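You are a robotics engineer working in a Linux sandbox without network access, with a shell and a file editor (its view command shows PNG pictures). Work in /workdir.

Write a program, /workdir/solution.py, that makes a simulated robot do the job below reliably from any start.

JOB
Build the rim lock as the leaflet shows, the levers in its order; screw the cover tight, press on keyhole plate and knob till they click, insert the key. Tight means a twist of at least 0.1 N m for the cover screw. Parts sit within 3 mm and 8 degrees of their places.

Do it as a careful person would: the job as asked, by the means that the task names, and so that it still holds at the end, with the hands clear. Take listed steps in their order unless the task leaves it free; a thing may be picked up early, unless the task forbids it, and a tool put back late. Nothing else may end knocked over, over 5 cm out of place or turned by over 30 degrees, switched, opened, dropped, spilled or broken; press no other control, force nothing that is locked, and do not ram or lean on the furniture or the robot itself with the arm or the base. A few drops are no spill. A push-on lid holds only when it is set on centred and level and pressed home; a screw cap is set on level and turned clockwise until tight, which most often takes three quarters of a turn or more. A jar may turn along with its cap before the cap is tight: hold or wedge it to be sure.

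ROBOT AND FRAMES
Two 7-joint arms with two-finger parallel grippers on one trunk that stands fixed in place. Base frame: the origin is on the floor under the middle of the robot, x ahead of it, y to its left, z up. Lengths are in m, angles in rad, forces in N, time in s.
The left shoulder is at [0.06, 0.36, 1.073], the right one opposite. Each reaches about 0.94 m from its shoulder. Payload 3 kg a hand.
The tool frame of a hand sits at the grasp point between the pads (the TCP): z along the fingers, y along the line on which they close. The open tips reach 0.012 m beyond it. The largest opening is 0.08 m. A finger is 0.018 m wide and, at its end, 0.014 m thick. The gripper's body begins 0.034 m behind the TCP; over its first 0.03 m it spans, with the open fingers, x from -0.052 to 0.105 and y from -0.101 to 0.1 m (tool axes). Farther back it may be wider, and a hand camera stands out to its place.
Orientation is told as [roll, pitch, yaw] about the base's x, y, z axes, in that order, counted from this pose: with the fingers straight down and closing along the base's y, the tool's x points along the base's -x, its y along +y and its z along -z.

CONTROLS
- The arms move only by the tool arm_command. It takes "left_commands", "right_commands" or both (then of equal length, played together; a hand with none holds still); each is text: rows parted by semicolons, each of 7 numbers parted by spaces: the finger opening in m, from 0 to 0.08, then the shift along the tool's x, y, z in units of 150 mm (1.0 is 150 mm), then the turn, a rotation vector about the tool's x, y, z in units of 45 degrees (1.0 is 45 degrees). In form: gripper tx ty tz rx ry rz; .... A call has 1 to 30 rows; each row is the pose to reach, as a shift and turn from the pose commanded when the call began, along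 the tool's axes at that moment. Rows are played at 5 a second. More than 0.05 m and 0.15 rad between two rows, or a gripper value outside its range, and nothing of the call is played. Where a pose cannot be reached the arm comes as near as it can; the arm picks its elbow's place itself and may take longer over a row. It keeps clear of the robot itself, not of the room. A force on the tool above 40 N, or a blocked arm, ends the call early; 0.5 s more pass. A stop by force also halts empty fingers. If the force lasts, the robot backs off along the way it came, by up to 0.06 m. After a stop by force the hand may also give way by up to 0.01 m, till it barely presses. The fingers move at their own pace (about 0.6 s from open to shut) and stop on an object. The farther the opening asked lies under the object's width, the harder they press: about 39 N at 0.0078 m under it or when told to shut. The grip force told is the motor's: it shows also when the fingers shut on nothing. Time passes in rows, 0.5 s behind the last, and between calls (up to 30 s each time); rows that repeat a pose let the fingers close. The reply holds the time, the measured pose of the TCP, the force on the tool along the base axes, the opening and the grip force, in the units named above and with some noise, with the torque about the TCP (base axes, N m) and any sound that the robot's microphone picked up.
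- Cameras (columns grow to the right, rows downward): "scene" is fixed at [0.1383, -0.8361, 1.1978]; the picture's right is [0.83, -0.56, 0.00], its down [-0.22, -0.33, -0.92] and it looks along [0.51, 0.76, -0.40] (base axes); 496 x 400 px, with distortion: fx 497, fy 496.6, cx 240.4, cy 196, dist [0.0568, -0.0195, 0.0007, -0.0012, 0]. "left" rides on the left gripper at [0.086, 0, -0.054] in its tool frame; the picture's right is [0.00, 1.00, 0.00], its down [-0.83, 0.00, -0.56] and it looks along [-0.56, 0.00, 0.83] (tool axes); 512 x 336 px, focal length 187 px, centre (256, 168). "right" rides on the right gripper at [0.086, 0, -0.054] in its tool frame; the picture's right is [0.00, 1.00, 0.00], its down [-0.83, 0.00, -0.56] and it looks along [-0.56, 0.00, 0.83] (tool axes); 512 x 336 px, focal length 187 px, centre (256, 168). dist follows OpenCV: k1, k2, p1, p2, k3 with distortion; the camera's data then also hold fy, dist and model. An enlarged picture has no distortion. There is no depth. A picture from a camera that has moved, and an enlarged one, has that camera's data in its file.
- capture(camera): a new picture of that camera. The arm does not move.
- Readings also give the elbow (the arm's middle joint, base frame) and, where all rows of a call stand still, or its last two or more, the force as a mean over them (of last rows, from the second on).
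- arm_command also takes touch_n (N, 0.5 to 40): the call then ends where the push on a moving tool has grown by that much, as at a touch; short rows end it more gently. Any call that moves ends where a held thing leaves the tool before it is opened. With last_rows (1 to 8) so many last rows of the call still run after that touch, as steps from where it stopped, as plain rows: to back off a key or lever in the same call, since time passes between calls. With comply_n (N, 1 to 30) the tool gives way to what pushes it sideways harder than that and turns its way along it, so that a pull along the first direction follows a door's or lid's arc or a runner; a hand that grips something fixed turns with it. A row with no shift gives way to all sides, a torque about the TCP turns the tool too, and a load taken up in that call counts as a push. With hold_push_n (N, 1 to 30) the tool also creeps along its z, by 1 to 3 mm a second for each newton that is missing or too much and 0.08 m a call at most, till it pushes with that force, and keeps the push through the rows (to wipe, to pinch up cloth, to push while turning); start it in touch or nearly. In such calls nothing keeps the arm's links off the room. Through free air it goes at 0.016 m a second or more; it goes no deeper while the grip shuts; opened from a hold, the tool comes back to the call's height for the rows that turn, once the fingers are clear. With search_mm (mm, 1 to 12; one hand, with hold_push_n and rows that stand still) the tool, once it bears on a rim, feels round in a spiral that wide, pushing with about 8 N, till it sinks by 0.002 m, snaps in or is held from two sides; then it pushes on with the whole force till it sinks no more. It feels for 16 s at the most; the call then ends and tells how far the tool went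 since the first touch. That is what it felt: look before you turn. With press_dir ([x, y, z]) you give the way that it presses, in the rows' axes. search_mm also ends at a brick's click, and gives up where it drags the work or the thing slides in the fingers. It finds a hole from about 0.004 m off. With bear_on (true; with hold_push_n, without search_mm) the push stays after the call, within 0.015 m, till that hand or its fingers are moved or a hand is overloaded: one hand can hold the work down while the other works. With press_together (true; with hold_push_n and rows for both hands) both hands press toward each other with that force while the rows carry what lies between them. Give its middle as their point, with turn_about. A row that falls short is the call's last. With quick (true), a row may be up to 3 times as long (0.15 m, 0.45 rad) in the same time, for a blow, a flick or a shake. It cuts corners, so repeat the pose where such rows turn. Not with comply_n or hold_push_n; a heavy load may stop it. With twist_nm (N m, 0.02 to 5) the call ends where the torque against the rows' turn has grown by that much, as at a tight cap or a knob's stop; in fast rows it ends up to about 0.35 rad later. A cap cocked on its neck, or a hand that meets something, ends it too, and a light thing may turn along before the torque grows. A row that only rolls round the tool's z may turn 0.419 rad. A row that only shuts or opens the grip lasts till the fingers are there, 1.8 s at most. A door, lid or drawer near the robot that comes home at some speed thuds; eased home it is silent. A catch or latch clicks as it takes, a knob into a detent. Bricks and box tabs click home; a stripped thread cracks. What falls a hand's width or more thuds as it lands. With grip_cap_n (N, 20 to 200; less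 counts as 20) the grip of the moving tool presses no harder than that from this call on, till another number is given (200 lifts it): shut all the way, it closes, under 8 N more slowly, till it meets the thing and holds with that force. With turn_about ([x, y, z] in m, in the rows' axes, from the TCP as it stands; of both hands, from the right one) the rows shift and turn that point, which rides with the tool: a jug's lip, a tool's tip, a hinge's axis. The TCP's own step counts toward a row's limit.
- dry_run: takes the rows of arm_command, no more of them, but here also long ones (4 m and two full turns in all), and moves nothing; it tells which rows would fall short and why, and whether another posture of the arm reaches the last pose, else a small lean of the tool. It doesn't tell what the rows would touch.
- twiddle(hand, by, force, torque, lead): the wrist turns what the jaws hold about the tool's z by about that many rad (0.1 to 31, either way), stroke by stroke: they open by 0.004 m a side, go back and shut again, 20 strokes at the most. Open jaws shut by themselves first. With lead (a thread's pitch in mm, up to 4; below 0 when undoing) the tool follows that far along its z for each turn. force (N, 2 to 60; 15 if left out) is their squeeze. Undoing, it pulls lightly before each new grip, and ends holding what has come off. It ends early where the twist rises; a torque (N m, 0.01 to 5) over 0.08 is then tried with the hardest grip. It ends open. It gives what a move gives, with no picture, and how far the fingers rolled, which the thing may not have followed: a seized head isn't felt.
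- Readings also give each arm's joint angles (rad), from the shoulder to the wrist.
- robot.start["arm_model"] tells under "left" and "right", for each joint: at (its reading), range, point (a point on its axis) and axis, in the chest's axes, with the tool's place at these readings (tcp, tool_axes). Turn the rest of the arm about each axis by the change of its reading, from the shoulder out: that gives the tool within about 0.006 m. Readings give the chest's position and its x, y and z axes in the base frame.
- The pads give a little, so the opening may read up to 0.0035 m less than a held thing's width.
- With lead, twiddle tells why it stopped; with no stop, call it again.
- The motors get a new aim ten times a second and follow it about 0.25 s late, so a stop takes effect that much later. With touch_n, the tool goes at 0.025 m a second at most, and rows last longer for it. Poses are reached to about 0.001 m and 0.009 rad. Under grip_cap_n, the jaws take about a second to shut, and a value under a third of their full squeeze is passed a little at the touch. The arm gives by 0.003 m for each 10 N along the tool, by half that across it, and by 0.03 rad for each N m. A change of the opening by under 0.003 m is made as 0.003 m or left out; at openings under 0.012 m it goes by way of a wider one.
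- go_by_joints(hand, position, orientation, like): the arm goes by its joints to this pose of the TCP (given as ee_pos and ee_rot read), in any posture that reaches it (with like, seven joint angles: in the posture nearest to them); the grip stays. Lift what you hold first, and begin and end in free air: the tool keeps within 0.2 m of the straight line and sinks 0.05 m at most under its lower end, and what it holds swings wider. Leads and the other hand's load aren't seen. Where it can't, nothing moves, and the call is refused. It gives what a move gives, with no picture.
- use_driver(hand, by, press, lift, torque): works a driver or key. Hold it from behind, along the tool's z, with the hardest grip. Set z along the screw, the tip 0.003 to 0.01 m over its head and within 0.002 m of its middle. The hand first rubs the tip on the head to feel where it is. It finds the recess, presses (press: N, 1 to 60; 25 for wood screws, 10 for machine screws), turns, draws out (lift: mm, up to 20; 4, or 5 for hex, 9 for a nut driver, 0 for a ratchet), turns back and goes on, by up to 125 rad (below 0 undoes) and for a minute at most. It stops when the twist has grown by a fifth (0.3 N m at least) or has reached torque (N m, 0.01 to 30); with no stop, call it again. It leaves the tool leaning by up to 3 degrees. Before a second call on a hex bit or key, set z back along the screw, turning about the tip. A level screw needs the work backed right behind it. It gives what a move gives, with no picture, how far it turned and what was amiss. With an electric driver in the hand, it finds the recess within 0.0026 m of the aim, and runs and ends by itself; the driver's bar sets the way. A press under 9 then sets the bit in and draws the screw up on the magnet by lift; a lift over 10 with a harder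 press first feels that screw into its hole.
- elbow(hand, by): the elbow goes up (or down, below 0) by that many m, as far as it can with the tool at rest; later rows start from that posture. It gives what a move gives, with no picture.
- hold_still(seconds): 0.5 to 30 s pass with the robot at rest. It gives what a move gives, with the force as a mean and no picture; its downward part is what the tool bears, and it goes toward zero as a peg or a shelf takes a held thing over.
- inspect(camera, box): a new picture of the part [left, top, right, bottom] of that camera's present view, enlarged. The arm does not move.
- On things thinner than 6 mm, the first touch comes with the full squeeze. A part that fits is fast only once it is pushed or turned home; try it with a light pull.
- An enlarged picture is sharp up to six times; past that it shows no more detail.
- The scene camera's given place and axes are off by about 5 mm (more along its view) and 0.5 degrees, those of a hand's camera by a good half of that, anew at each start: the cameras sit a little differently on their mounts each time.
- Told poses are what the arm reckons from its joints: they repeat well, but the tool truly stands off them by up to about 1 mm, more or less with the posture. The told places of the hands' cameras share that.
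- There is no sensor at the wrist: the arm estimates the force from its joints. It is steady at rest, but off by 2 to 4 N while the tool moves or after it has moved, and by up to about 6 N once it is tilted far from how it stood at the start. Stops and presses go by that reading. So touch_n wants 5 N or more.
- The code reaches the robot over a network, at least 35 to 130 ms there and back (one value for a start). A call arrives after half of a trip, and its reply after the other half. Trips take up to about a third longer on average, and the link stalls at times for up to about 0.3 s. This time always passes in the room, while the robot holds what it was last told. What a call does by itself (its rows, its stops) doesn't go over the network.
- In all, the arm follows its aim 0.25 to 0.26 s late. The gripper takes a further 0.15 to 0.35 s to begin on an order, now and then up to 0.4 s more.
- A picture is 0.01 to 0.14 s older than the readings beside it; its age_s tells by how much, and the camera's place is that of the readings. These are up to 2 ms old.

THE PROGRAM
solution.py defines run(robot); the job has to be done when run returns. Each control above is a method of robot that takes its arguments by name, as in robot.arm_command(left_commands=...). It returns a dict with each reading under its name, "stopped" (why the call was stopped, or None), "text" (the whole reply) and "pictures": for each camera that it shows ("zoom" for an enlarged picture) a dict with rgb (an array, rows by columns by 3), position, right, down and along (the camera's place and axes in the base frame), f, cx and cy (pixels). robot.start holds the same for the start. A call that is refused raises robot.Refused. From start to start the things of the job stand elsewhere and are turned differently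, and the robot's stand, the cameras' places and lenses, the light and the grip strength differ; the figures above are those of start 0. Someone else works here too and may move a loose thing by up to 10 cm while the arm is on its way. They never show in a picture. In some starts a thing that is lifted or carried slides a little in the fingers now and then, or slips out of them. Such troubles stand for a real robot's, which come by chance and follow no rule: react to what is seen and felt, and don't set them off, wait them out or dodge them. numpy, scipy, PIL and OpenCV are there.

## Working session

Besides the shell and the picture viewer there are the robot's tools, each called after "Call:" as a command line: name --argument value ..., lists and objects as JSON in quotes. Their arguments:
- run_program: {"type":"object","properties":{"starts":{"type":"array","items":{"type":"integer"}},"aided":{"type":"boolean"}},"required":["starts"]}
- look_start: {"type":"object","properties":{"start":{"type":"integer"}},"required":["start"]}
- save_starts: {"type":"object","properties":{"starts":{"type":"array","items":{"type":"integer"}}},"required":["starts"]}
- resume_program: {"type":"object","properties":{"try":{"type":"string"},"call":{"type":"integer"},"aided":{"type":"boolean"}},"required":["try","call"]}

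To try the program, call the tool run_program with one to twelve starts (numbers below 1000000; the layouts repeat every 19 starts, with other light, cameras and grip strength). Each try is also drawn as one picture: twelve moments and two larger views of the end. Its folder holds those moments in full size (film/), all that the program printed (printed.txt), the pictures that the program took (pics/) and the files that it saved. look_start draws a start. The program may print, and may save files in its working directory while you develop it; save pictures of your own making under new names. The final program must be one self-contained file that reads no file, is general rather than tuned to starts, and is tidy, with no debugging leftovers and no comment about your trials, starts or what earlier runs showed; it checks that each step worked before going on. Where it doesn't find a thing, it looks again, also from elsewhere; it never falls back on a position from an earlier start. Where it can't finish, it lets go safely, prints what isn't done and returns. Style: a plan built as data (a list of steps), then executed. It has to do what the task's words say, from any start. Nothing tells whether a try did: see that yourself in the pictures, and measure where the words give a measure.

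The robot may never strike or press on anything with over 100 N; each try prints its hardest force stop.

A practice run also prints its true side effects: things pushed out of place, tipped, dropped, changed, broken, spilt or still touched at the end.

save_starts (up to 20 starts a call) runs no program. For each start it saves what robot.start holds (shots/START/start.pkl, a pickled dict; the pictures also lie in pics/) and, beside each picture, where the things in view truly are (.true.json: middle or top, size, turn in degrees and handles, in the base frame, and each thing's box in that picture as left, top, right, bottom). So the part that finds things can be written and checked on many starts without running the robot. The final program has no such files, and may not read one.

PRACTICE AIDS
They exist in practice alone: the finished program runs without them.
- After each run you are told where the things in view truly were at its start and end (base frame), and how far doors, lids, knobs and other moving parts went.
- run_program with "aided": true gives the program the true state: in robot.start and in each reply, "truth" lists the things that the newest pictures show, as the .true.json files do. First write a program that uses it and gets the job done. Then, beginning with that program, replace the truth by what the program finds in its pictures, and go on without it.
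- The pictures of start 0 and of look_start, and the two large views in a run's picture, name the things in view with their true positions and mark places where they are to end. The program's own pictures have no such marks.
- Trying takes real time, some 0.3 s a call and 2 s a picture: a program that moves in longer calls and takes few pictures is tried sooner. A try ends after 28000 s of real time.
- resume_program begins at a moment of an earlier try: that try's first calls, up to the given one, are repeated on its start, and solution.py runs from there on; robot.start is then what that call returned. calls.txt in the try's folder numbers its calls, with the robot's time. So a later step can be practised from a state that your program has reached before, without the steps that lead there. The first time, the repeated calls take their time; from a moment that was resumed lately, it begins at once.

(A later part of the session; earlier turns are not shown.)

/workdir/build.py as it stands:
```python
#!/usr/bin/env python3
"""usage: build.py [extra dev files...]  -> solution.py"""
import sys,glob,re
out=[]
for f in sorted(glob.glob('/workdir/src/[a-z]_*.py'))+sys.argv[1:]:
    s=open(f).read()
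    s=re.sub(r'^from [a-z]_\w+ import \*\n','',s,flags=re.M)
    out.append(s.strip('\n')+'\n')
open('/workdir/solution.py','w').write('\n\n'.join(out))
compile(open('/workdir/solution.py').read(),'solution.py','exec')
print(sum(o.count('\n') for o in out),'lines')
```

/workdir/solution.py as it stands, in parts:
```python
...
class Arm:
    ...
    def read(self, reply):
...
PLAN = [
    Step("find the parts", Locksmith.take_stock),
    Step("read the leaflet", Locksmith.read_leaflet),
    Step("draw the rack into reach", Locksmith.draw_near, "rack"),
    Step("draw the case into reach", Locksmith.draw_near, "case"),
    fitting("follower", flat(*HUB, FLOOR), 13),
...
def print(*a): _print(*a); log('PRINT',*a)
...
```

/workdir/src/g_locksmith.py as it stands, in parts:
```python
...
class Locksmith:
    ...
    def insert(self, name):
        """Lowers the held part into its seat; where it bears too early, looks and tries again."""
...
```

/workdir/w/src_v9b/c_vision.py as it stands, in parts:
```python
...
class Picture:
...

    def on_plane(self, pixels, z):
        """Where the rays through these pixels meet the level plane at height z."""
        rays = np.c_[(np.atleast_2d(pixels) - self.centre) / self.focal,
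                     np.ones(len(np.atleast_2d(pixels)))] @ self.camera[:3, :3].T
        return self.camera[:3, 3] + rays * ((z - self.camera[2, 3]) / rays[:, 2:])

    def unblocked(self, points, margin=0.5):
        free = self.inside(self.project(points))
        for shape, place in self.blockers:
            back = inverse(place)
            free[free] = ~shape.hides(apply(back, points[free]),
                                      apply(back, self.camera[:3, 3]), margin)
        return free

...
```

```bash
cd /workdir; cp -r src w/src_v10; python3 build.py; sed -n 1,45p solution.py; awk 'length>120{print FILENAME": "FNR}' solution.py; python3 - <<'E'
import ast,re,collections
s=open('/workdir/solution.py').read(); t=ast.parse(s)
words=collections.Counter(re.findall(r'\w+',s))
defs=[n.name for n in ast.walk(t) if isinstance(n,(ast.FunctionDef,ast.ClassDef))]+[x.id for n in ast.walk(t) if isinstance(n,ast.Assign) for tg in n.targets for x in ast.walk(tg) if isinstance(x,ast.Name)]+[a.asname or a.name for n in ast.walk(t) if isinstance(n,(ast.Import,ast.ImportFrom)) for a in n.names]
print('unused:',[d for d in set(defs) if words[d]<2 and not d.startswith('__')])
import builtins
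bound={n.id for n in ast.walk(t) if isinstance(n,ast.Name) and not isinstance(n.ctx,ast.Load)}|set(defs)|{a.arg for n in ast.walk(t) if isinstance(n,ast.arguments) for a in n.args+n.kwonlyargs+[x for x in(n.vararg,n.kwarg) if x]}|{n.name for n in ast.walk(t) if isinstance(n,ast.ExceptHandler)}
print('undefined:',{n.id for n in ast.walk(t) if isinstance(n,ast.Name)}-bound-set(dir(builtins)))
E
grep -n "open(\|pickle\|truth\|start [0-9]\|TODO" solution.py; grep -n -B2 -A32 "def turn_over" solution.py | head -60; grep -n -A12 "def relay" solution.py
```

```text
2470 lines
from collections import Counter
from dataclasses import dataclass, field, replace
from functools import lru_cache
from itertools import chain, islice, permutations, product

import cv2
import numpy as np
from scipy.spatial import ConvexHull
from scipy.spatial.transform import Rotation

# ----------------------------------------------------------------------------
# Poses (4 x 4 matrices; lengths in mm, angles in degrees unless named otherwise)
# ----------------------------------------------------------------------------


def pose(position=(0, 0, 0), rotation=None):
    matrix = np.eye(4)
    matrix[:3, 3] = position
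    if rotation is not None:
        matrix[:3, :3] = rotation
    return matrix


def shift(x=0.0, y=0.0, z=0.0):
    return pose((x, y, z))


def turn(axis, degrees):
    return pose(rotation=Rotation.from_euler(axis, degrees, degrees=True).as_matrix())


def flat(x, y, z, yaw=0.0):
    return shift(x, y, z) @ turn("z", yaw)


def lifted(matrix, height):
    return shift(z=height) @ matrix


def swung(matrix, point, angles):
    """The pose turned about one of its own points, by these degrees about the base's z, x and y."""
    pivot = pose(apply(matrix, point))
    return pivot @ turn("zxy", angles) @ inverse(pivot) @ matrix


unused: ['on_plane']
undefined: set()
1995-            raise Setback(f"the {taker.side} hand did not get the {name}")
1996-
1997:    def turn_over(self, name):
1998-        """Rights a lever: one hand holds it out on edge, the other takes it from behind and lays it down."""
1999-        def choose(arm):
2000-            grasps = Planner(self.bench, name).grasps(arm, self.bench.pose(name), None, LEVER.spares[:2])
2001-            return next(grasps, None)
2002-
2003-        self.put_back()
2004-        giver = min(filter(choose, (self.left, self.right)), key=lambda arm: choose(arm).lean(), default=None)
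2005-        if giver is None:
2006-            raise Setback(f"no way to turn the {name} over", name)
2007-        taker = self.other(giver)
2008-        self.park(taker)
2009-        self.take(giver, name, lambda: choose(giver))
2010-        self.travel(giver, self.MEETING @ turn("x", -90 * giver.sign) @ DOWN)
2011-        place, grasp = self.bench.pose(name) @ OTHER_FACE, self.grasp
2012-        grip = replace(next(spare for spare in LEVER.spares if spare.x != grasp.grip.x), tips=-3)
2013-        hold = min((grip.tool(flip, 0) for flip in (0, 180)), key=lambda tool: (place @ tool)[0, 0])
2014-        self.travel(taker, place @ hold @ shift(z=-55), grip.width + 16)
2015-        self.take_over(place, hold, grip.width)
2016-        self.park(giver)
2017-        place = Planner(self.bench, name).free_place(shift(z=3.5), (taker, grasp))
2018-        self.lay_down(grasp.source if place is None else place, 8)
2019-        raise Setback(f"the {name} lay upside down and has been turned over", name)
2020-
2021-    def slide(self, arm, name, distance):
2022-        """Draws a thing toward the arm along the table."""
2023-        self.take(arm, name, lambda: Planner(self.bench, name).slide(arm, distance))
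2024-        grasp = self.grasp
2025-        arm.move(grasp.target @ inverse(grasp.source) @ arm.aim, step=4)
2026-        self.bench.put(name, arm.pose @ inverse(grasp.tool))
2027-        self.let_go(6)
2028-
2029-    def draw_near(self, name):
2037:    def relay(self, name, arms):
2038-        """Lays a part where the right hand can take it further, upright if possible; tells whether an arm could."""
2039-        kind, lying = KINDS[name], self.bench.pose(name)
2040-        rests = [kind.righted(lying), *kind.rests()[1:]] if is_toppled(lying) else [pose()]
2041-        for rest, arm in product(rests, arms):
2042-            def choose():
2043-                return Planner(self.bench, name).hand_over(arm, self.right, self.bench.pose(name),
2044-                                                           self.target_of(name), rest)
2045-
2046-            if tilt_of(rest) < 135 and choose():
2047-                self.park(self.other(arm))
2048-                self.take(arm, name, choose)
2049-                self.lay_down(self.grasp.target, 8)
```

```bash
cd /workdir; python3 - <<'E'
import sys; sys.path.insert(0,'w')
from ed import *
s=open('src/c_vision.py').read()
a=s.index('    def on_plane'); b=s.index('    def unblocked')
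open('src/c_vision.py','w').write(s[:a]+s[b:])
E
cat build.py
```

```text
#!/usr/bin/env python3
"""usage: build.py [extra dev files...]  -> solution.py"""
import sys,glob,re
out=[]
for f in sorted(glob.glob('/workdir/src/[a-z]_*.py'))+sys.argv[1:]:
    s=open(f).read()
    s=re.sub(r'^from [a-z]_\w+ import \*\n','',s,flags=re.M)
    out.append(s.strip('\n')+'\n')
open('/workdir/solution.py','w').write('\n\n'.join(out))
compile(open('/workdir/solution.py').read(),'solution.py','exec')
print(sum(o.count('\n') for o in out),'lines')
```

```bash
cd /workdir; python3 - <<'E'
s=open('src/a_geometry.py').read()
open('src/a_geometry.py','w').write('''"""Builds the rim lock: finds the parts by their edges, reads the leaflet and works through PLAN."""

'''+s)
E
python3 build.py; python3 -c "import solution; print(len(solution.PLAN))"; rm -rf w/src_v10; cp -r src w/src_v10; cp solution.py w/solution_v10.py
```

```text
2466 lines
30
```

Call:
run_program --starts '[100,101,102,103,104,105,106,107,108,109,110,111]'

```text
start 100: the program ran to its end; ended at 1563 s after 919 calls; force stops 0; side effects: none; picture: runs/045_start100/film.png
truly, at the start (base frame, m): rim lock case middle [0.806, -0.089, 0.758], turned -94.0 degrees; dead bolt middle [0.867, 0.099, 0.75], turned -95.0 degrees; red lever middle [0.683, 0.146, 0.757], turned -97.0 degrees; yellow lever middle [0.753, 0.243, 0.757], turned -97.0 degrees; green lever middle [0.625, 0.153, 0.757], turned -97.0 degrees; blue lever middle [0.695, 0.25, 0.757], turned -97.0 degrees; white lever middle [0.74, 0.139, 0.757], turned -97.0 degrees; bevelled latch middle [0.839, 0.264, 0.749], turned -93.0 degrees; brass follower middle [0.842, 0.393, 0.75], turned -104.0 degrees; copper link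 middle [0.819, -0.275, 0.758], turned -90.0 degrees; snib slide middle [0.863, -0.305, 0.758], turned -90.0 degrees; black lock cover middle [0.793, -0.444, 0.746], turned -80.0 degrees; square spindle middle [0.697, -0.239, 0.773], turned -90.0 degrees; brass rose middle [0.641, 0.256, 0.752], turned -97.0 degrees; long door key middle [0.699, -0.311, 0.786], turned -90.0 degrees; cover screw middle [0.637, -0.239, 0.756], turned -90.0 degrees
truly, at the end (base frame, m): rim lock case middle [0.763, -0.102, 0.758], turned -94.0 degrees; dead bolt middle [0.748, -0.118, 0.756], turned -94.0 degrees; red lever middle [0.749, -0.105, 0.75], turned -94.0 degrees; yellow lever middle [0.749, -0.105, 0.753], turned -94.0 degrees; green lever middle [0.749, -0.105, 0.756], turned -94.0 degrees; blue lever middle [0.749, -0.105, 0.759], turned -94.0 degrees; white lever middle [0.75, -0.106, 0.762], turned -93.0 degrees; bevelled latch middle [0.786, -0.141, 0.755], turned -94.0 degrees; brass follower middle [0.799, -0.054, 0.756], turned -93.0 degrees; latch spring middle [0.787, -0.076, 0.75], turned 87.0 degrees; copper link middle [0.788, -0.074, 0.756], turned -92.0 degrees; snib slide middle [0.816, -0.131, 0.756], turned -94.0 degrees; black lock cover middle [0.763, -0.101, 0.773], turned -94.0 degrees; square spindle middle [0.804, -0.054, 0.771], turned 87.0 degrees; brass rose middle [0.804, -0.054, 0.773], turned -55.0 degrees; long door key middle [0.725, -0.109, 0.781], turned -93.0 degrees
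fit the bolt: the bolt is not where it was
The rim lock is built.

start 101: the program ran to its end; ended at 1429 s after 882 calls; force stops 0; side effects: none; picture: runs/045_start101/film.png
truly, at the start (base frame, m): rim lock case middle [0.798, -0.064, 0.758], turned -101.0 degrees; dead bolt middle [0.823, 0.133, 0.75], turned -95.0 degrees; red lever middle [0.7, 0.166, 0.757], turned -91.0 degrees; yellow lever middle [0.759, 0.269, 0.757], turned -91.0 degrees; green lever middle [0.642, 0.167, 0.757], turned -91.0 degrees; blue lever middle [0.701, 0.27, 0.757], turned -91.0 degrees; white lever middle [0.758, 0.165, 0.757], turned -91.0 degrees; bevelled latch middle [0.897, 0.198, 0.749], turned -104.0 degrees; brass follower middle [0.641, 0.349, 0.75], turned -82.0 degrees; latch spring middle [0.838, -0.265, 0.759], turned -91.0 degrees; copper link middle [0.793, -0.29, 0.758], turned -91.0 degrees; snib slide middle [0.837, -0.321, 0.758], turned -91.0 degrees; black lock cover middle [0.759, -0.458, 0.746], turned -103.0 degrees; square spindle middle [0.672, -0.253, 0.773], turned -91.0 degrees; brass rose middle [0.647, 0.271, 0.752], turned -91.0 degrees; long door key middle [0.673, -0.325, 0.786], turned -91.0 degrees
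truly, at the end (base frame, m): rim lock case middle [0.755, -0.079, 0.758], turned -100.0 degrees; dead bolt middle [0.739, -0.094, 0.756], turned -100.0 degrees; red lever middle [0.74, -0.081, 0.75], turned -100.0 degrees; yellow lever middle [0.741, -0.082, 0.753], turned -98.0 degrees; green lever middle [0.741, -0.082, 0.756], turned -98.0 degrees; blue lever middle [0.741, -0.081, 0.759], turned -99.0 degrees; white lever middle [0.741, -0.081, 0.762], turned -99.0 degrees; bevelled latch middle [0.773, -0.12, 0.755], turned -100.0 degrees; brass follower middle [0.795, -0.035, 0.756], turned -100.0 degrees; latch spring middle [0.782, -0.055, 0.75], turned -100.0 degrees; copper link middle [0.783, -0.054, 0.756], turned -99.0 degrees; snib slide middle [0.805, -0.114, 0.756], turned -100.0 degrees; black lock cover middle [0.755, -0.079, 0.773], turned -100.0 degrees; brass rose middle [0.801, -0.036, 0.773], turned -102.0 degrees; long door key middle [0.715, -0.082, 0.781], turned -99.0 degrees; cover screw middle [0.727, -0.011, 0.765], turned -70.0 degrees
The rim lock is built.

start 102: the program ran to its end; ended at 1487 s after 905 calls; force stops 1, the hardest at 40 N; side effects: none; picture: runs/045_start102/film.png
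truly, at the start (base frame, m): rim lock case middle [0.785, -0.073, 0.758], turned -89.0 degrees; dead bolt middle [0.825, 0.121, 0.75], turned -120.0 degrees; red lever middle [0.67, 0.131, 0.757], turned -96.0 degrees; yellow lever middle [0.738, 0.229, 0.757], turned -96.0 degrees; green lever middle [0.612, 0.137, 0.757], turned -96.0 degrees; blue lever middle [0.68, 0.235, 0.757], turned -96.0 degrees; white lever middle [0.727, 0.126, 0.757], turned -96.0 degrees; bevelled latch middle [0.858, 0.248, 0.749], turned -123.0 degrees; brass follower middle [0.856, 0.376, 0.75], turned -52.0 degrees; latch spring middle [0.85, -0.227, 0.759], turned -90.0 degrees; copper link middle [0.806, -0.252, 0.758], turned -90.0 degrees; snib slide middle [0.85, -0.283, 0.758], turned -90.0 degrees; black lock cover middle [0.672, -0.454, 0.746], turned -65.0 degrees; square spindle middle [0.684, -0.216, 0.773], turned -90.0 degrees; brass rose middle [0.626, 0.24, 0.752], turned -96.0 degrees; long door key middle [0.686, -0.288, 0.786], turned -90.0 degrees
truly, at the end (base frame, m): rim lock case middle [0.748, -0.087, 0.758], turned -90.0 degrees; dead bolt middle [0.734, -0.105, 0.756], turned -90.0 degrees; red lever middle [0.734, -0.092, 0.75], turned -90.0 degrees; yellow lever middle [0.734, -0.092, 0.753], turned -90.0 degrees; green lever middle [0.734, -0.092, 0.756], turned -90.0 degrees; blue lever middle [0.734, -0.092, 0.759], turned -90.0 degrees; white lever middle [0.734, -0.092, 0.762], turned -90.0 degrees; bevelled latch middle [0.772, -0.124, 0.755], turned -91.0 degrees; brass follower middle [0.781, -0.037, 0.756], turned -90.0 degrees; latch spring middle [0.77, -0.059, 0.75], turned -90.0 degrees; copper link middle [0.77, -0.057, 0.756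], turned -90.0 degrees; snib slide middle [0.802, -0.113, 0.756], turned -90.0 degrees; black lock cover middle [0.748, -0.087, 0.773], turned -90.0 degrees; brass rose middle [0.786, -0.037, 0.773], turned 26.0 degrees; long door key middle [0.708, -0.097, 0.781], turned -90.0 degrees; cover screw middle [0.707, -0.139, 0.765], turned -123.0 degrees
fit lever 5: the white lever slipped out of the right hand
The rim lock is built.

start 103: the program ran to its end; ended at 1438 s after 855 calls; force stops 1, the hardest at 40 N; side effects: none; picture: runs/045_start103/film.png
truly, at the start (base frame, m): rim lock case middle [0.799, -0.078, 0.758], turned -91.0 degrees; dead bolt middle [0.876, 0.116, 0.75], turned -90.0 degrees; red lever middle [0.677, 0.131, 0.757], turned -95.0 degrees; yellow lever middle [0.745, 0.229, 0.757], turned -95.0 degrees; green lever middle [0.619, 0.136, 0.757], turned -95.0 degrees; blue lever middle [0.687, 0.234, 0.757], turned -95.0 degrees; white lever middle [0.735, 0.125, 0.757], turned -95.0 degrees; bevelled latch middle [0.877, 0.299, 0.749], turned -77.0 degrees; brass follower middle [0.747, 0.37, 0.75], turned -110.0 degrees; latch spring middle [0.828, -0.243, 0.759], turned -87.0 degrees; copper link middle [0.786, -0.271, 0.758], turned -87.0 degrees; snib slide middle [0.831, -0.299, 0.758], turned -87.0 degrees; black lock cover middle [0.804, -0.483, 0.746], turned -72.0 degrees; square spindle middle [0.662, -0.242, 0.773], turned -87.0 degrees; brass rose middle [0.633, 0.239, 0.752], turned -95.0 degrees; long door key middle [0.668, -0.314, 0.786], turned -87.0 degrees
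truly, at the end (base frame, m): rim lock case middle [0.757, -0.093, 0.758], turned -90.0 degrees; dead bolt middle [0.743, -0.111, 0.756], turned -90.0 degrees; red lever middle [0.744, -0.099, 0.75], turned -90.0 degrees; yellow lever middle [0.744, -0.098, 0.753], turned -90.0 degrees; green lever middle [0.743, -0.098, 0.756], turned -90.0 degrees; blue lever middle [0.743, -0.098, 0.759], turned -90.0 degrees; white lever middle [0.744, -0.099, 0.762], turned -90.0 degrees; bevelled latch middle [0.782, -0.131, 0.755], turned -90.0 degrees; brass follower middle [0.789, -0.044, 0.756], turned -90.0 degrees; latch spring middle [0.779, -0.066, 0.75], turned 91.0 degrees; copper link middle [0.78, -0.064, 0.756], turned -89.0 degrees; snib slide middle [0.812, -0.119, 0.756], turned -90.0 degrees; black lock cover middle [0.757, -0.093, 0.773], turned -90.0 degrees; brass rose middle [0.795, -0.044, 0.773], turned -79.0 degrees; long door key middle [0.718, -0.103, 0.781], turned -90.0 degrees; cover screw middle [0.717, -0.032, 0.765], turned -50.0 degrees
The rim lock is built.

start 104: the program ran to its end; ended at 660 s after 374 calls; force stops 0; side effects: none; picture: runs/045_start104/film.png
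truly, at the start (base frame, m): rim lock case middle [0.773, -0.051, 0.758], turned -92.0 degrees; dead bolt middle [0.891, 0.114, 0.75], turned -90.0 degrees; red lever middle [0.709, 0.13, 0.757], turned -92.0 degrees; yellow lever middle [0.769, 0.232, 0.757], turned -92.0 degrees; green lever middle [0.651, 0.131, 0.757], turned -92.0 degrees; blue lever middle [0.711, 0.234, 0.757], turned -92.0 degrees; white lever middle [0.767, 0.128, 0.757], turned -92.0 degrees; bevelled latch middle [0.906, 0.303, 0.749], turned -78.0 degrees; brass follower middle [0.676, 0.36, 0.75], turned -86.0 degrees; latch spring middle [0.849, -0.226, 0.759], turned -90.0 degrees; copper link middle [0.805, -0.252, 0.758], turned -90.0 degrees; snib slide middle [0.848, -0.282, 0.758], turned -90.0 degrees; black lock cover middle [0.749, -0.467, 0.746], turned -55.0 degrees; square spindle middle [0.683, -0.215, 0.773], turned -90.0 degrees; brass rose middle [0.657, 0.235, 0.752], turned -92.0 degrees; long door key middle [0.684, -0.288, 0.786], turned -90.0 degrees
truly, at the end (base frame, m): rim lock case middle [0.742, -0.064, 0.758], turned -92.0 degrees; dead bolt middle [0.733, -0.042, 0.786], turned -97.0 degrees; red lever middle [0.709, 0.13, 0.757], turned -92.0 degrees; yellow lever middle [0.769, 0.232, 0.757], turned -92.0 degrees; green lever middle [0.651, 0.131, 0.757], turned -92.0 degrees; blue lever middle [0.711, 0.234, 0.757], turned -92.0 degrees; white lever middle [0.767, 0.128, 0.757], turned -92.0 degrees; bevelled latch middle [0.766, -0.101, 0.755], turned -92.0 degrees; brass follower middle [0.776, -0.016, 0.756], turned -91.0 degrees; latch spring middle [0.766, -0.036, 0.75], turned -92.0 degrees; copper link middle [0.785, -0.254, 0.758],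 turned -90.0 degrees; snib slide middle [0.796, -0.091, 0.756], turned -92.0 degrees; black lock cover middle [0.749, -0.467, 0.746], turned -55.0 degrees; square spindle middle [0.663, -0.218, 0.773], turned -90.0 degrees; brass rose middle [0.657, 0.235, 0.752], turned -92.0 degrees; long door key middle [0.665, -0.291, 0.786], turned -90.0 degrees
fit the bolt: the bolt slipped out of the right hand
fit the bolt: the bolt does not show in its place
fit the bolt: the bolt was not found
fit the bolt: the bolt was not found
fit the bolt: the bolt was not found
fit the bolt: the bolt was not found
fit the bolt: the bolt was not found
fit the bolt: the bolt was not found
Not done: fit the bolt; fit the link; fit lever 1; fit lever 2; fit lever 3; fit lever 4; fit lever 5; fit the cover; fit the first screw; fit the second screw; run the first screw in; run the second screw in; tighten the first screw; tighten the second screw; put the screwdriver back; fit the spindle; fit the keyhole plate; press the keyhole plate till it clicks; fit the rose; fit the key; fit the knob; press the knob till it clicks

start 105: the program ran to its end; ended at 1585 s after 1012 calls; force stops 2, the hardest at 40 N; side effects: none; picture: runs/045_start105/film.png
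truly, at the start (base frame, m): rim lock case middle [0.813, -0.057, 0.758], turned -90.0 degrees; dead bolt middle [0.839, 0.141, 0.75], turned -93.0 degrees; red lever middle [0.69, 0.131, 0.757], turned -98.0 degrees; yellow lever middle [0.762, 0.227, 0.757], turned -98.0 degrees; green lever middle [0.633, 0.139, 0.757], turned -98.0 degrees; blue lever middle [0.704, 0.234, 0.757], turned -98.0 degrees; white lever middle [0.748, 0.124, 0.757], turned -98.0 degrees; bevelled latch middle [0.916, 0.245, 0.749], turned -66.0 degrees; brass follower middle [0.775, 0.375, 0.75], turned -105.0 degrees; latch spring middle [0.835, -0.247, 0.759], turned -88.0 degrees; copper link middle [0.792, -0.274, 0.758], turned -88.0 degrees; snib slide middle [0.836, -0.303, 0.758], turned -88.0 degrees; black lock cover middle [0.692, -0.464, 0.746], turned -117.0 degrees; square spindle middle [0.669, -0.242, 0.773], turned -88.0 degrees; brass rose middle [0.651, 0.241, 0.752], turned -98.0 degrees; long door key middle [0.673, -0.314, 0.786], turned -88.0 degrees
truly, at the end (base frame, m): rim lock case middle [0.784, -0.087, 0.758], turned -89.0 degrees; dead bolt middle [0.771, -0.105, 0.756], turned -89.0 degrees; red lever middle [0.771, -0.092, 0.75], turned -88.0 degrees; yellow lever middle [0.77, -0.092, 0.753], turned -88.0 degrees; green lever middle [0.771, -0.092, 0.756], turned -88.0 degrees; blue lever middle [0.771, -0.092, 0.759], turned -88.0 degrees; white lever middle [0.771, -0.092, 0.762], turned -89.0 degrees; bevelled latch middle [0.81, -0.124, 0.755], turned -89.0 degrees; brass follower middle [0.816, -0.036, 0.756], turned -88.0 degrees; latch spring middle [0.806, -0.059, 0.75], turned 92.0 degrees; copper link middle [0.807, -0.058, 0.756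], turned -88.0 degrees; snib slide middle [0.84, -0.111, 0.756], turned -89.0 degrees; black lock cover middle [0.784, -0.087, 0.773], turned -89.0 degrees; square spindle middle [0.822, -0.036, 0.771], turned 2.0 degrees; brass rose middle [0.66, 0.01, 0.756], turned 120.0 degrees; long door key middle [0.672, -0.314, 0.786], turned -88.0 degrees
fit the rose: the rose slipped out of the right hand
fit the rose: the rose was not found
fit the rose: the rose is not where it was
fit the rose: the rose was not found
fit the rose: the rose is not where it was
fit the rose: the rose was not found
fit the rose: the rose was not found
fit the rose: the rose was not found
Not done: fit the rose; fit the key; fit the knob; press the knob till it clicks

start 106: the program ran to its end; ended at 1092 s after 649 calls; force stops 1, the hardest at 40 N; side effects: none; picture: runs/045_start106/film.png
truly, at the start (base frame, m): rim lock case middle [0.779, -0.077, 0.758], turned -82.0 degrees; dead bolt middle [0.813, 0.117, 0.75], turned -89.0 degrees; red lever middle [0.673, 0.162, 0.757], turned -93.0 degrees; yellow lever middle [0.736, 0.263, 0.757], turned -93.0 degrees; green lever middle [0.615, 0.165, 0.757], turned -93.0 degrees; blue lever middle [0.678, 0.266, 0.757], turned -93.0 degrees; white lever middle [0.731, 0.159, 0.757], turned -93.0 degrees; bevelled latch middle [0.834, 0.283, 0.749], turned -88.0 degrees; brass follower middle [0.83, 0.381, 0.75], turned -69.0 degrees; latch spring middle [0.857, -0.237, 0.759], turned -90.0 degrees; copper link middle [0.813, -0.263, 0.758], turned -90.0 degrees; snib slide middle [0.857, -0.293, 0.758], turned -90.0 degrees; black lock cover middle [0.727, -0.424, 0.746], turned -82.0 degrees;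 square spindle middle [0.69, -0.227, 0.773], turned -90.0 degrees; brass rose middle [0.624, 0.269, 0.752], turned -93.0 degrees; long door key middle [0.693, -0.3, 0.786], turned -90.0 degrees
truly, at the end (base frame, m): rim lock case middle [0.742, -0.091, 0.758], turned -82.0 degrees; dead bolt middle [0.731, -0.112, 0.756], turned -81.0 degrees; red lever middle [0.73, -0.098, 0.75], turned -79.0 degrees; green lever middle [0.729, -0.098, 0.756], turned -82.0 degrees; blue lever middle [0.729, -0.098, 0.759], turned -82.0 degrees; white lever middle [0.68, 0.061, 0.741], turned -164.0 degrees; bevelled latch middle [0.772, -0.125, 0.755], turned -82.0 degrees; brass follower middle [0.767, -0.037, 0.756], turned -81.0 degrees; latch spring middle [0.76, -0.061, 0.75], turned 99.0 degrees; copper link middle [0.76, -0.059, 0.756], turned -81.0 degrees; snib slide middle [0.8, -0.109, 0.756], turned -82.0 degrees; black lock cover middle [0.727, -0.424, 0.746], turned -82.0 degrees; square spindle middle [0.665, -0.231, 0.773], turned -90.0 degrees; brass rose middle [0.624, 0.269, 0.752], turned -93.0 degrees; long door key middle [0.667, -0.303, 0.786], turned -90.0 degrees; cover screw middle [0.604, -0.231, 0.756], turned -90.0 degrees
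fit lever 5: the white lever is not where it was
fit lever 5: the white lever is not where it was
fit lever 5: the white lever is not where it was
fit lever 5: the white lever is not where it was
fit lever 5: the white lever is not where it was
fit lever 5: the white lever is not where it was
fit lever 5: the white lever lay upside down and has been turned over
fit lever 5: the white lever is not where it was
Not done: fit lever 5; fit the cover; fit the first screw; fit the second screw; run the first screw in; run the second screw in; tighten the first screw; tighten the second screw; put the screwdriver back; fit the spindle; fit the keyhole plate; press the keyhole plate till it clicks; fit the rose; fit the key; fit the knob; press the knob till it clicks

start 107: the program ran to its end; ended at 1519 s after 940 calls; force stops 0; side effects: none; picture: runs/045_start107/film.png
truly, at the start (base frame, m): rim lock case middle [0.774, -0.047, 0.758], turned -95.0 degrees; dead bolt middle [0.855, 0.147, 0.75], turned -105.0 degrees; red lever middle [0.671, 0.159, 0.757], turned -93.0 degrees; yellow lever middle [0.735, 0.26, 0.757], turned -93.0 degrees; green lever middle [0.613, 0.162, 0.757], turned -93.0 degrees; blue lever middle [0.677, 0.263, 0.757], turned -93.0 degrees; white lever middle [0.729, 0.156, 0.757], turned -93.0 degrees; bevelled latch middle [0.929, 0.278, 0.749], turned -109.0 degrees; brass follower middle [0.854, 0.26, 0.75], turned -57.0 degrees; latch spring middle [0.838, -0.236, 0.759], turned -92.0 degrees; copper link middle [0.793, -0.26, 0.758], turned -92.0 degrees; snib slide middle [0.836, -0.292, 0.758], turned -92.0 degrees; black lock cover middle [0.718, -0.458, 0.746], turned -91.0 degrees; square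 spindle middle [0.673, -0.219, 0.773], turned -92.0 degrees; brass rose middle [0.623, 0.266, 0.752], turned -93.0 degrees; long door key middle [0.672, -0.291, 0.786], turned -92.0 degrees
truly, at the end (base frame, m): rim lock case middle [0.742, -0.06, 0.758], turned -94.0 degrees; dead bolt middle [0.727, -0.077, 0.756], turned -94.0 degrees; red lever middle [0.728, -0.064, 0.75], turned -94.0 degrees; yellow lever middle [0.728, -0.064, 0.753], turned -94.0 degrees; green lever middle [0.729, -0.064, 0.756], turned -93.0 degrees; blue lever middle [0.729, -0.064, 0.759], turned -93.0 degrees; white lever middle [0.729, -0.064, 0.762], turned -93.0 degrees; bevelled latch middle [0.764, -0.099, 0.755], turned -95.0 degrees; brass follower middle [0.778, -0.013, 0.756], turned -94.0 degrees; latch spring middle [0.767, -0.033, 0.75], turned -94.0 degrees; copper link middle [0.767, -0.033, 0.756], turned -93.0 degrees; snib slide middle [0.795, -0.09, 0.756], turned -94.0 degrees; black lock cover middle [0.742, -0.06, 0.773], turned -94.0 degrees; brass rose middle [0.784, -0.013, 0.773], turned -97.0 degrees; long door key middle [0.701, -0.067, 0.781], turned -94.0 degrees; cover screw middle [0.698, -0.109, 0.765], turned -146.0 degrees
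fit lever 5: the white lever slipped out of the left hand
fit lever 5: the white lever is not where it was
The rim lock is built.

start 108: the program ran to its end; ended at 1498 s after 921 calls; force stops 0; side effects: none; picture: runs/045_start108/film.png
truly, at the start (base frame, m): rim lock case middle [0.795, -0.056, 0.758], turned -81.0 degrees; dead bolt middle [0.872, 0.14, 0.75], turned -107.0 degrees; red lever middle [0.702, 0.152, 0.757], turned -78.0 degrees; yellow lever middle [0.736, 0.266, 0.757], turned -78.0 degrees; green lever middle [0.646, 0.14, 0.757], turned -78.0 degrees; blue lever middle [0.68, 0.254, 0.757], turned -78.0 degrees; white lever middle [0.759, 0.165, 0.757], turned -78.0 degrees; bevelled latch middle [0.873, 0.269, 0.749], turned -112.0 degrees; brass follower middle [0.793, 0.404, 0.75], turned -86.0 degrees; latch spring middle [0.871, -0.235, 0.759], turned -88.0 degrees; copper link middle [0.828, -0.263, 0.758], turned -88.0 degrees; snib slide middle [0.873, -0.291, 0.758], turned -88.0 degrees; black lock cover middle [0.838, -0.447, 0.746], turned -64.0 degrees; square spindle middle [0.705, -0.232, 0.773], turned -88.0 degrees; brass rose middle [0.627, 0.242, 0.752], turned -78.0 degrees; long door key middle [0.71, -0.304, 0.786], turned -88.0 degrees
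truly, at the end (base frame, m): rim lock case middle [0.752, -0.074, 0.758], turned -82.0 degrees; dead bolt middle [0.741, -0.093, 0.756], turned -83.0 degrees; red lever middle [0.739, -0.081, 0.75], turned -82.0 degrees; yellow lever middle [0.739, -0.081, 0.753], turned -82.0 degrees; green lever middle [0.74, -0.081, 0.756], turned -82.0 degrees; blue lever middle [0.739, -0.081, 0.759], turned -82.0 degrees; white lever middle [0.74, -0.081, 0.762], turned -82.0 degrees; bevelled latch middle [0.782, -0.108, 0.755], turned -82.0 degrees; brass follower middle [0.778, -0.021, 0.756], turned -82.0 degrees; latch spring middle [0.77, -0.043, 0.75], turned 98.0 degrees; copper link middle [0.771, -0.042, 0.756], turned -81.0 degrees; snib slide middle [0.81, -0.093, 0.756], turned -82.0 degrees; black lock cover middle [0.752, -0.074, 0.773], turned -82.0 degrees; brass rose middle [0.784, -0.02, 0.773], turned -86.0 degrees; long door key middle [0.714, -0.089, 0.781], turned -82.0 degrees; cover screw middle [0.704, -0.018, 0.765], turned -63.0 degrees
fit the latch: the latch is not where it was
The rim lock is built.

start 109: the program ran to its end; ended at 1652 s after 1055 calls; force stops 1, the hardest at 40 N; side effects: none; picture: runs/045_start109/film.png
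truly, at the start (base frame, m): rim lock case middle [0.808, -0.062, 0.758], turned -88.0 degrees; dead bolt middle [0.836, 0.154, 0.75], turned -66.0 degrees; red lever middle [0.664, 0.118, 0.757], turned -88.0 degrees; yellow lever middle [0.717, 0.224, 0.757], turned -88.0 degrees; green lever middle [0.606, 0.115, 0.757], turned -88.0 degrees; blue lever middle [0.659, 0.222, 0.757], turned -88.0 degrees; white lever middle [0.722, 0.12, 0.757], turned -88.0 degrees; bevelled latch middle [0.906, 0.244, 0.749], turned -89.0 degrees; brass follower middle [0.683, 0.378, 0.75], turned -82.0 degrees; latch spring middle [0.835, -0.223, 0.759], turned -89.0 degrees; copper link middle [0.791, -0.25, 0.758], turned -89.0 degrees; snib slide middle [0.836, -0.279, 0.758], turned -89.0 degrees; black lock cover middle [0.677, -0.433, 0.746], turned -112.0 degrees; square spindle middle [0.669, -0.216, 0.773], turned -89.0 degrees; brass rose middle [0.605, 0.22, 0.752], turned -88.0 degrees; long door key middle [0.672, -0.288, 0.786], turned -89.0 degrees
truly, at the end (base frame, m): rim lock case middle [0.769, -0.078, 0.758], turned -88.0 degrees; dead bolt middle [0.755, -0.097, 0.756], turned -88.0 degrees; red lever middle [0.755, -0.084, 0.75], turned -87.0 degrees; yellow lever middle [0.755, -0.083, 0.753], turned -88.0 degrees; green lever middle [0.755, -0.083, 0.756], turned -88.0 degrees; blue lever middle [0.755, -0.083, 0.759], turned -88.0 degrees; white lever middle [0.755, -0.083, 0.762], turned -88.0 degrees; bevelled latch middle [0.794, -0.115, 0.755], turned -89.0 degrees; brass follower middle [0.8, -0.028, 0.756], turned -88.0 degrees; latch spring middle [0.79, -0.049, 0.75], turned -88.0 degrees; copper link middle [0.791, -0.049, 0.756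], turned -88.0 degrees; snib slide middle [0.824, -0.102, 0.756], turned -89.0 degrees; black lock cover middle [0.769, -0.078, 0.773], turned -89.0 degrees; square spindle middle [0.806, -0.027, 0.771], turned 2.0 degrees; brass rose middle [0.805, -0.028, 0.773], turned -133.0 degrees; long door key middle [0.729, -0.089, 0.781], turned -89.0 degrees
fit the latch: the latch is not where it was
fit the snib: the snib did not go into its place
fit the bolt: the bolt is not where it was
The rim lock is built.

start 110: the program ran to its end; ended at 1487 s after 911 calls; force stops 2, the hardest at 40 N; side effects: none; picture: runs/045_start110/film.png
truly, at the start (base frame, m): rim lock case middle [0.791, -0.064, 0.758], turned -107.0 degrees; dead bolt middle [0.826, 0.148, 0.75], turned -84.0 degrees; red lever middle [0.676, 0.154, 0.757], turned -87.0 degrees; yellow lever middle [0.73, 0.261, 0.757], turned -87.0 degrees; green lever middle [0.619, 0.151, 0.757], turned -87.0 degrees; blue lever middle [0.672, 0.258, 0.757], turned -87.0 degrees; white lever middle [0.734, 0.157, 0.757], turned -87.0 degrees; bevelled latch middle [0.862, 0.279, 0.749], turned -81.0 degrees; brass follower middle [0.822, 0.371, 0.75], turned -129.0 degrees; latch spring middle [0.841, -0.249, 0.759], turned -90.0 degrees; copper link middle [0.797, -0.274, 0.758], turned -90.0 degrees; snib slide middle [0.841, -0.305, 0.758], turned -90.0 degrees; black lock cover middle [0.736, -0.46, 0.746], turned -92.0 degrees; square spindle middle [0.675, -0.238, 0.773], turned -90.0 degrees; brass rose middle [0.618, 0.255, 0.752], turned -87.0 degrees; long door key middle [0.677, -0.31, 0.786], turned -90.0 degrees
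truly, at the end (base frame, m): rim lock case middle [0.76, -0.078, 0.758], turned -106.0 degrees; dead bolt middle [0.742, -0.091, 0.756], turned -106.0 degrees; red lever middle [0.745, -0.079, 0.75], turned -107.0 degrees; yellow lever middle [0.746, -0.079, 0.753], turned -106.0 degrees; green lever middle [0.746, -0.079, 0.756], turned -106.0 degrees; blue lever middle [0.745, -0.079, 0.759], turned -107.0 degrees; white lever middle [0.746, -0.079, 0.762], turned -107.0 degrees; bevelled latch middle [0.774, -0.121, 0.755], turned -107.0 degrees; brass follower middle [0.806, -0.039, 0.756], turned -105.0 degrees; latch spring middle [0.789, -0.057, 0.75], turned -104.0 degrees; copper link middle [0.791, -0.056, 0.756], turned -106.0 degrees; snib slide middle [0.806, -0.118, 0.756], turned -106.0 degrees; black lock cover middle [0.76, -0.077, 0.773], turned -106.0 degrees; brass rose middle [0.811, -0.04, 0.773], turned 31.0 degrees; long door key middle [0.72, -0.077, 0.781], turned -106.0 degrees; cover screw middle [0.706, -0.116, 0.765], turned -101.0 degrees
The rim lock is built.

start 111: the program ran to its end; ended at 1473 s after 886 calls; force stops 1, the hardest at 40 N; side effects: none; picture: runs/045_start111/film.png
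truly, at the start (base frame, m): rim lock case middle [0.761, -0.067, 0.758], turned -84.0 degrees; dead bolt middle [0.839, 0.143, 0.75], turned -67.0 degrees; red lever middle [0.664, 0.162, 0.757], turned -83.0 degrees; yellow lever middle [0.71, 0.272, 0.757], turned -83.0 degrees; green lever middle [0.606, 0.156, 0.757], turned -83.0 degrees; blue lever middle [0.652, 0.266, 0.757], turned -83.0 degrees; white lever middle [0.722, 0.169, 0.757], turned -83.0 degrees; bevelled latch middle [0.879, 0.292, 0.749], turned -71.0 degrees; brass follower middle [0.661, 0.379, 0.75], turned -80.0 degrees; latch spring middle [0.868, -0.239, 0.759], turned -90.0 degrees; copper link middle [0.824, -0.265, 0.758], turned -90.0 degrees; snib slide middle [0.868, -0.295, 0.758], turned -90.0 degrees; black lock cover middle [0.655, -0.455, 0.746], turned -59.0 degrees; square spindle middle [0.703, -0.227, 0.773], turned -90.0 degrees; brass rose middle [0.598, 0.259, 0.752], turned -83.0 degrees; long door key middle [0.704, -0.3, 0.786], turned -90.0 degrees
truly, at the end (base frame, m): rim lock case middle [0.737, -0.076, 0.758], turned -84.0 degrees; dead bolt middle [0.725, -0.096, 0.756], turned -84.0 degrees; red lever middle [0.724, -0.083, 0.75], turned -84.0 degrees; yellow lever middle [0.724, -0.083, 0.753], turned -84.0 degrees; green lever middle [0.724, -0.083, 0.756], turned -84.0 degrees; blue lever middle [0.724, -0.083, 0.759], turned -84.0 degrees; white lever middle [0.725, -0.083, 0.762], turned -84.0 degrees; bevelled latch middle [0.766, -0.111, 0.755], turned -85.0 degrees; brass follower middle [0.765, -0.024, 0.756], turned -84.0 degrees; latch spring middle [0.757, -0.047, 0.75], turned 96.0 degrees; copper link middle [0.757, -0.046, 0.756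], turned -83.0 degrees; snib slide middle [0.795, -0.097, 0.756], turned -84.0 degrees; black lock cover middle [0.737, -0.077, 0.773], turned -84.0 degrees; brass rose middle [0.77, -0.024, 0.773], turned -77.0 degrees; long door key middle [0.701, -0.091, 0.781], turned -84.0 degrees; cover screw middle [0.691, -0.019, 0.765], turned -58.0 degrees
The rim lock is built.
```

```bash
cd /workdir; for s in 104 105 106; do ls runs/045_start$s runs/045_start$s/pics | head -14 | tr '\n' ' '; ls runs/045_start$s/pics | wc -l; ls runs/045_start$s/pics | tail -8 | tr '\n' ' '; echo; done; cat runs/045_start106/pics/$(ls runs/045_start106/pics | grep json | tail -1)
```

```text
runs/045_start104: calls.txt film film.png pics printed.txt solution.py  runs/045_start104/pics: 000_left.json 000_left.png 000_right.json 000_right.png 000_scene.json 342
416_zoom.json 416_zoom.png 417_zoom.json 417_zoom.png 418_zoom.json 418_zoom.png 419_zoom.json 419_zoom.png 
runs/045_start105: calls.txt film film.png pics printed.txt solution.py  runs/045_start105/pics: 000_left.json 000_left.png 000_right.json 000_right.png 000_scene.json 658
995_zoom.json 995_zoom.png 996_zoom.json 996_zoom.png 997_zoom.json 997_zoom.png 998_zoom.json 998_zoom.png 
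runs/045_start106: calls.txt film film.png pics printed.txt solution.py  runs/045_start106/pics: 000_left.json 000_left.png 000_right.json 000_right.png 000_scene.json 486
694_zoom.json 694_zoom.png 697_zoom.json 697_zoom.png 699_zoom.json 699_zoom.png 704_zoom.json 704_zoom.png 
{"position": [0.6041, 0.0388, 0.8356], "right": [-0.2798, 0.9601, -0.0035], "down": [0.794, 0.2334, 0.5613], "along": [0.5397, 0.1543, -0.8275], "f": 575.6, "cx": 229.8, "cy": 126.4, "age_s": 0.028}
```

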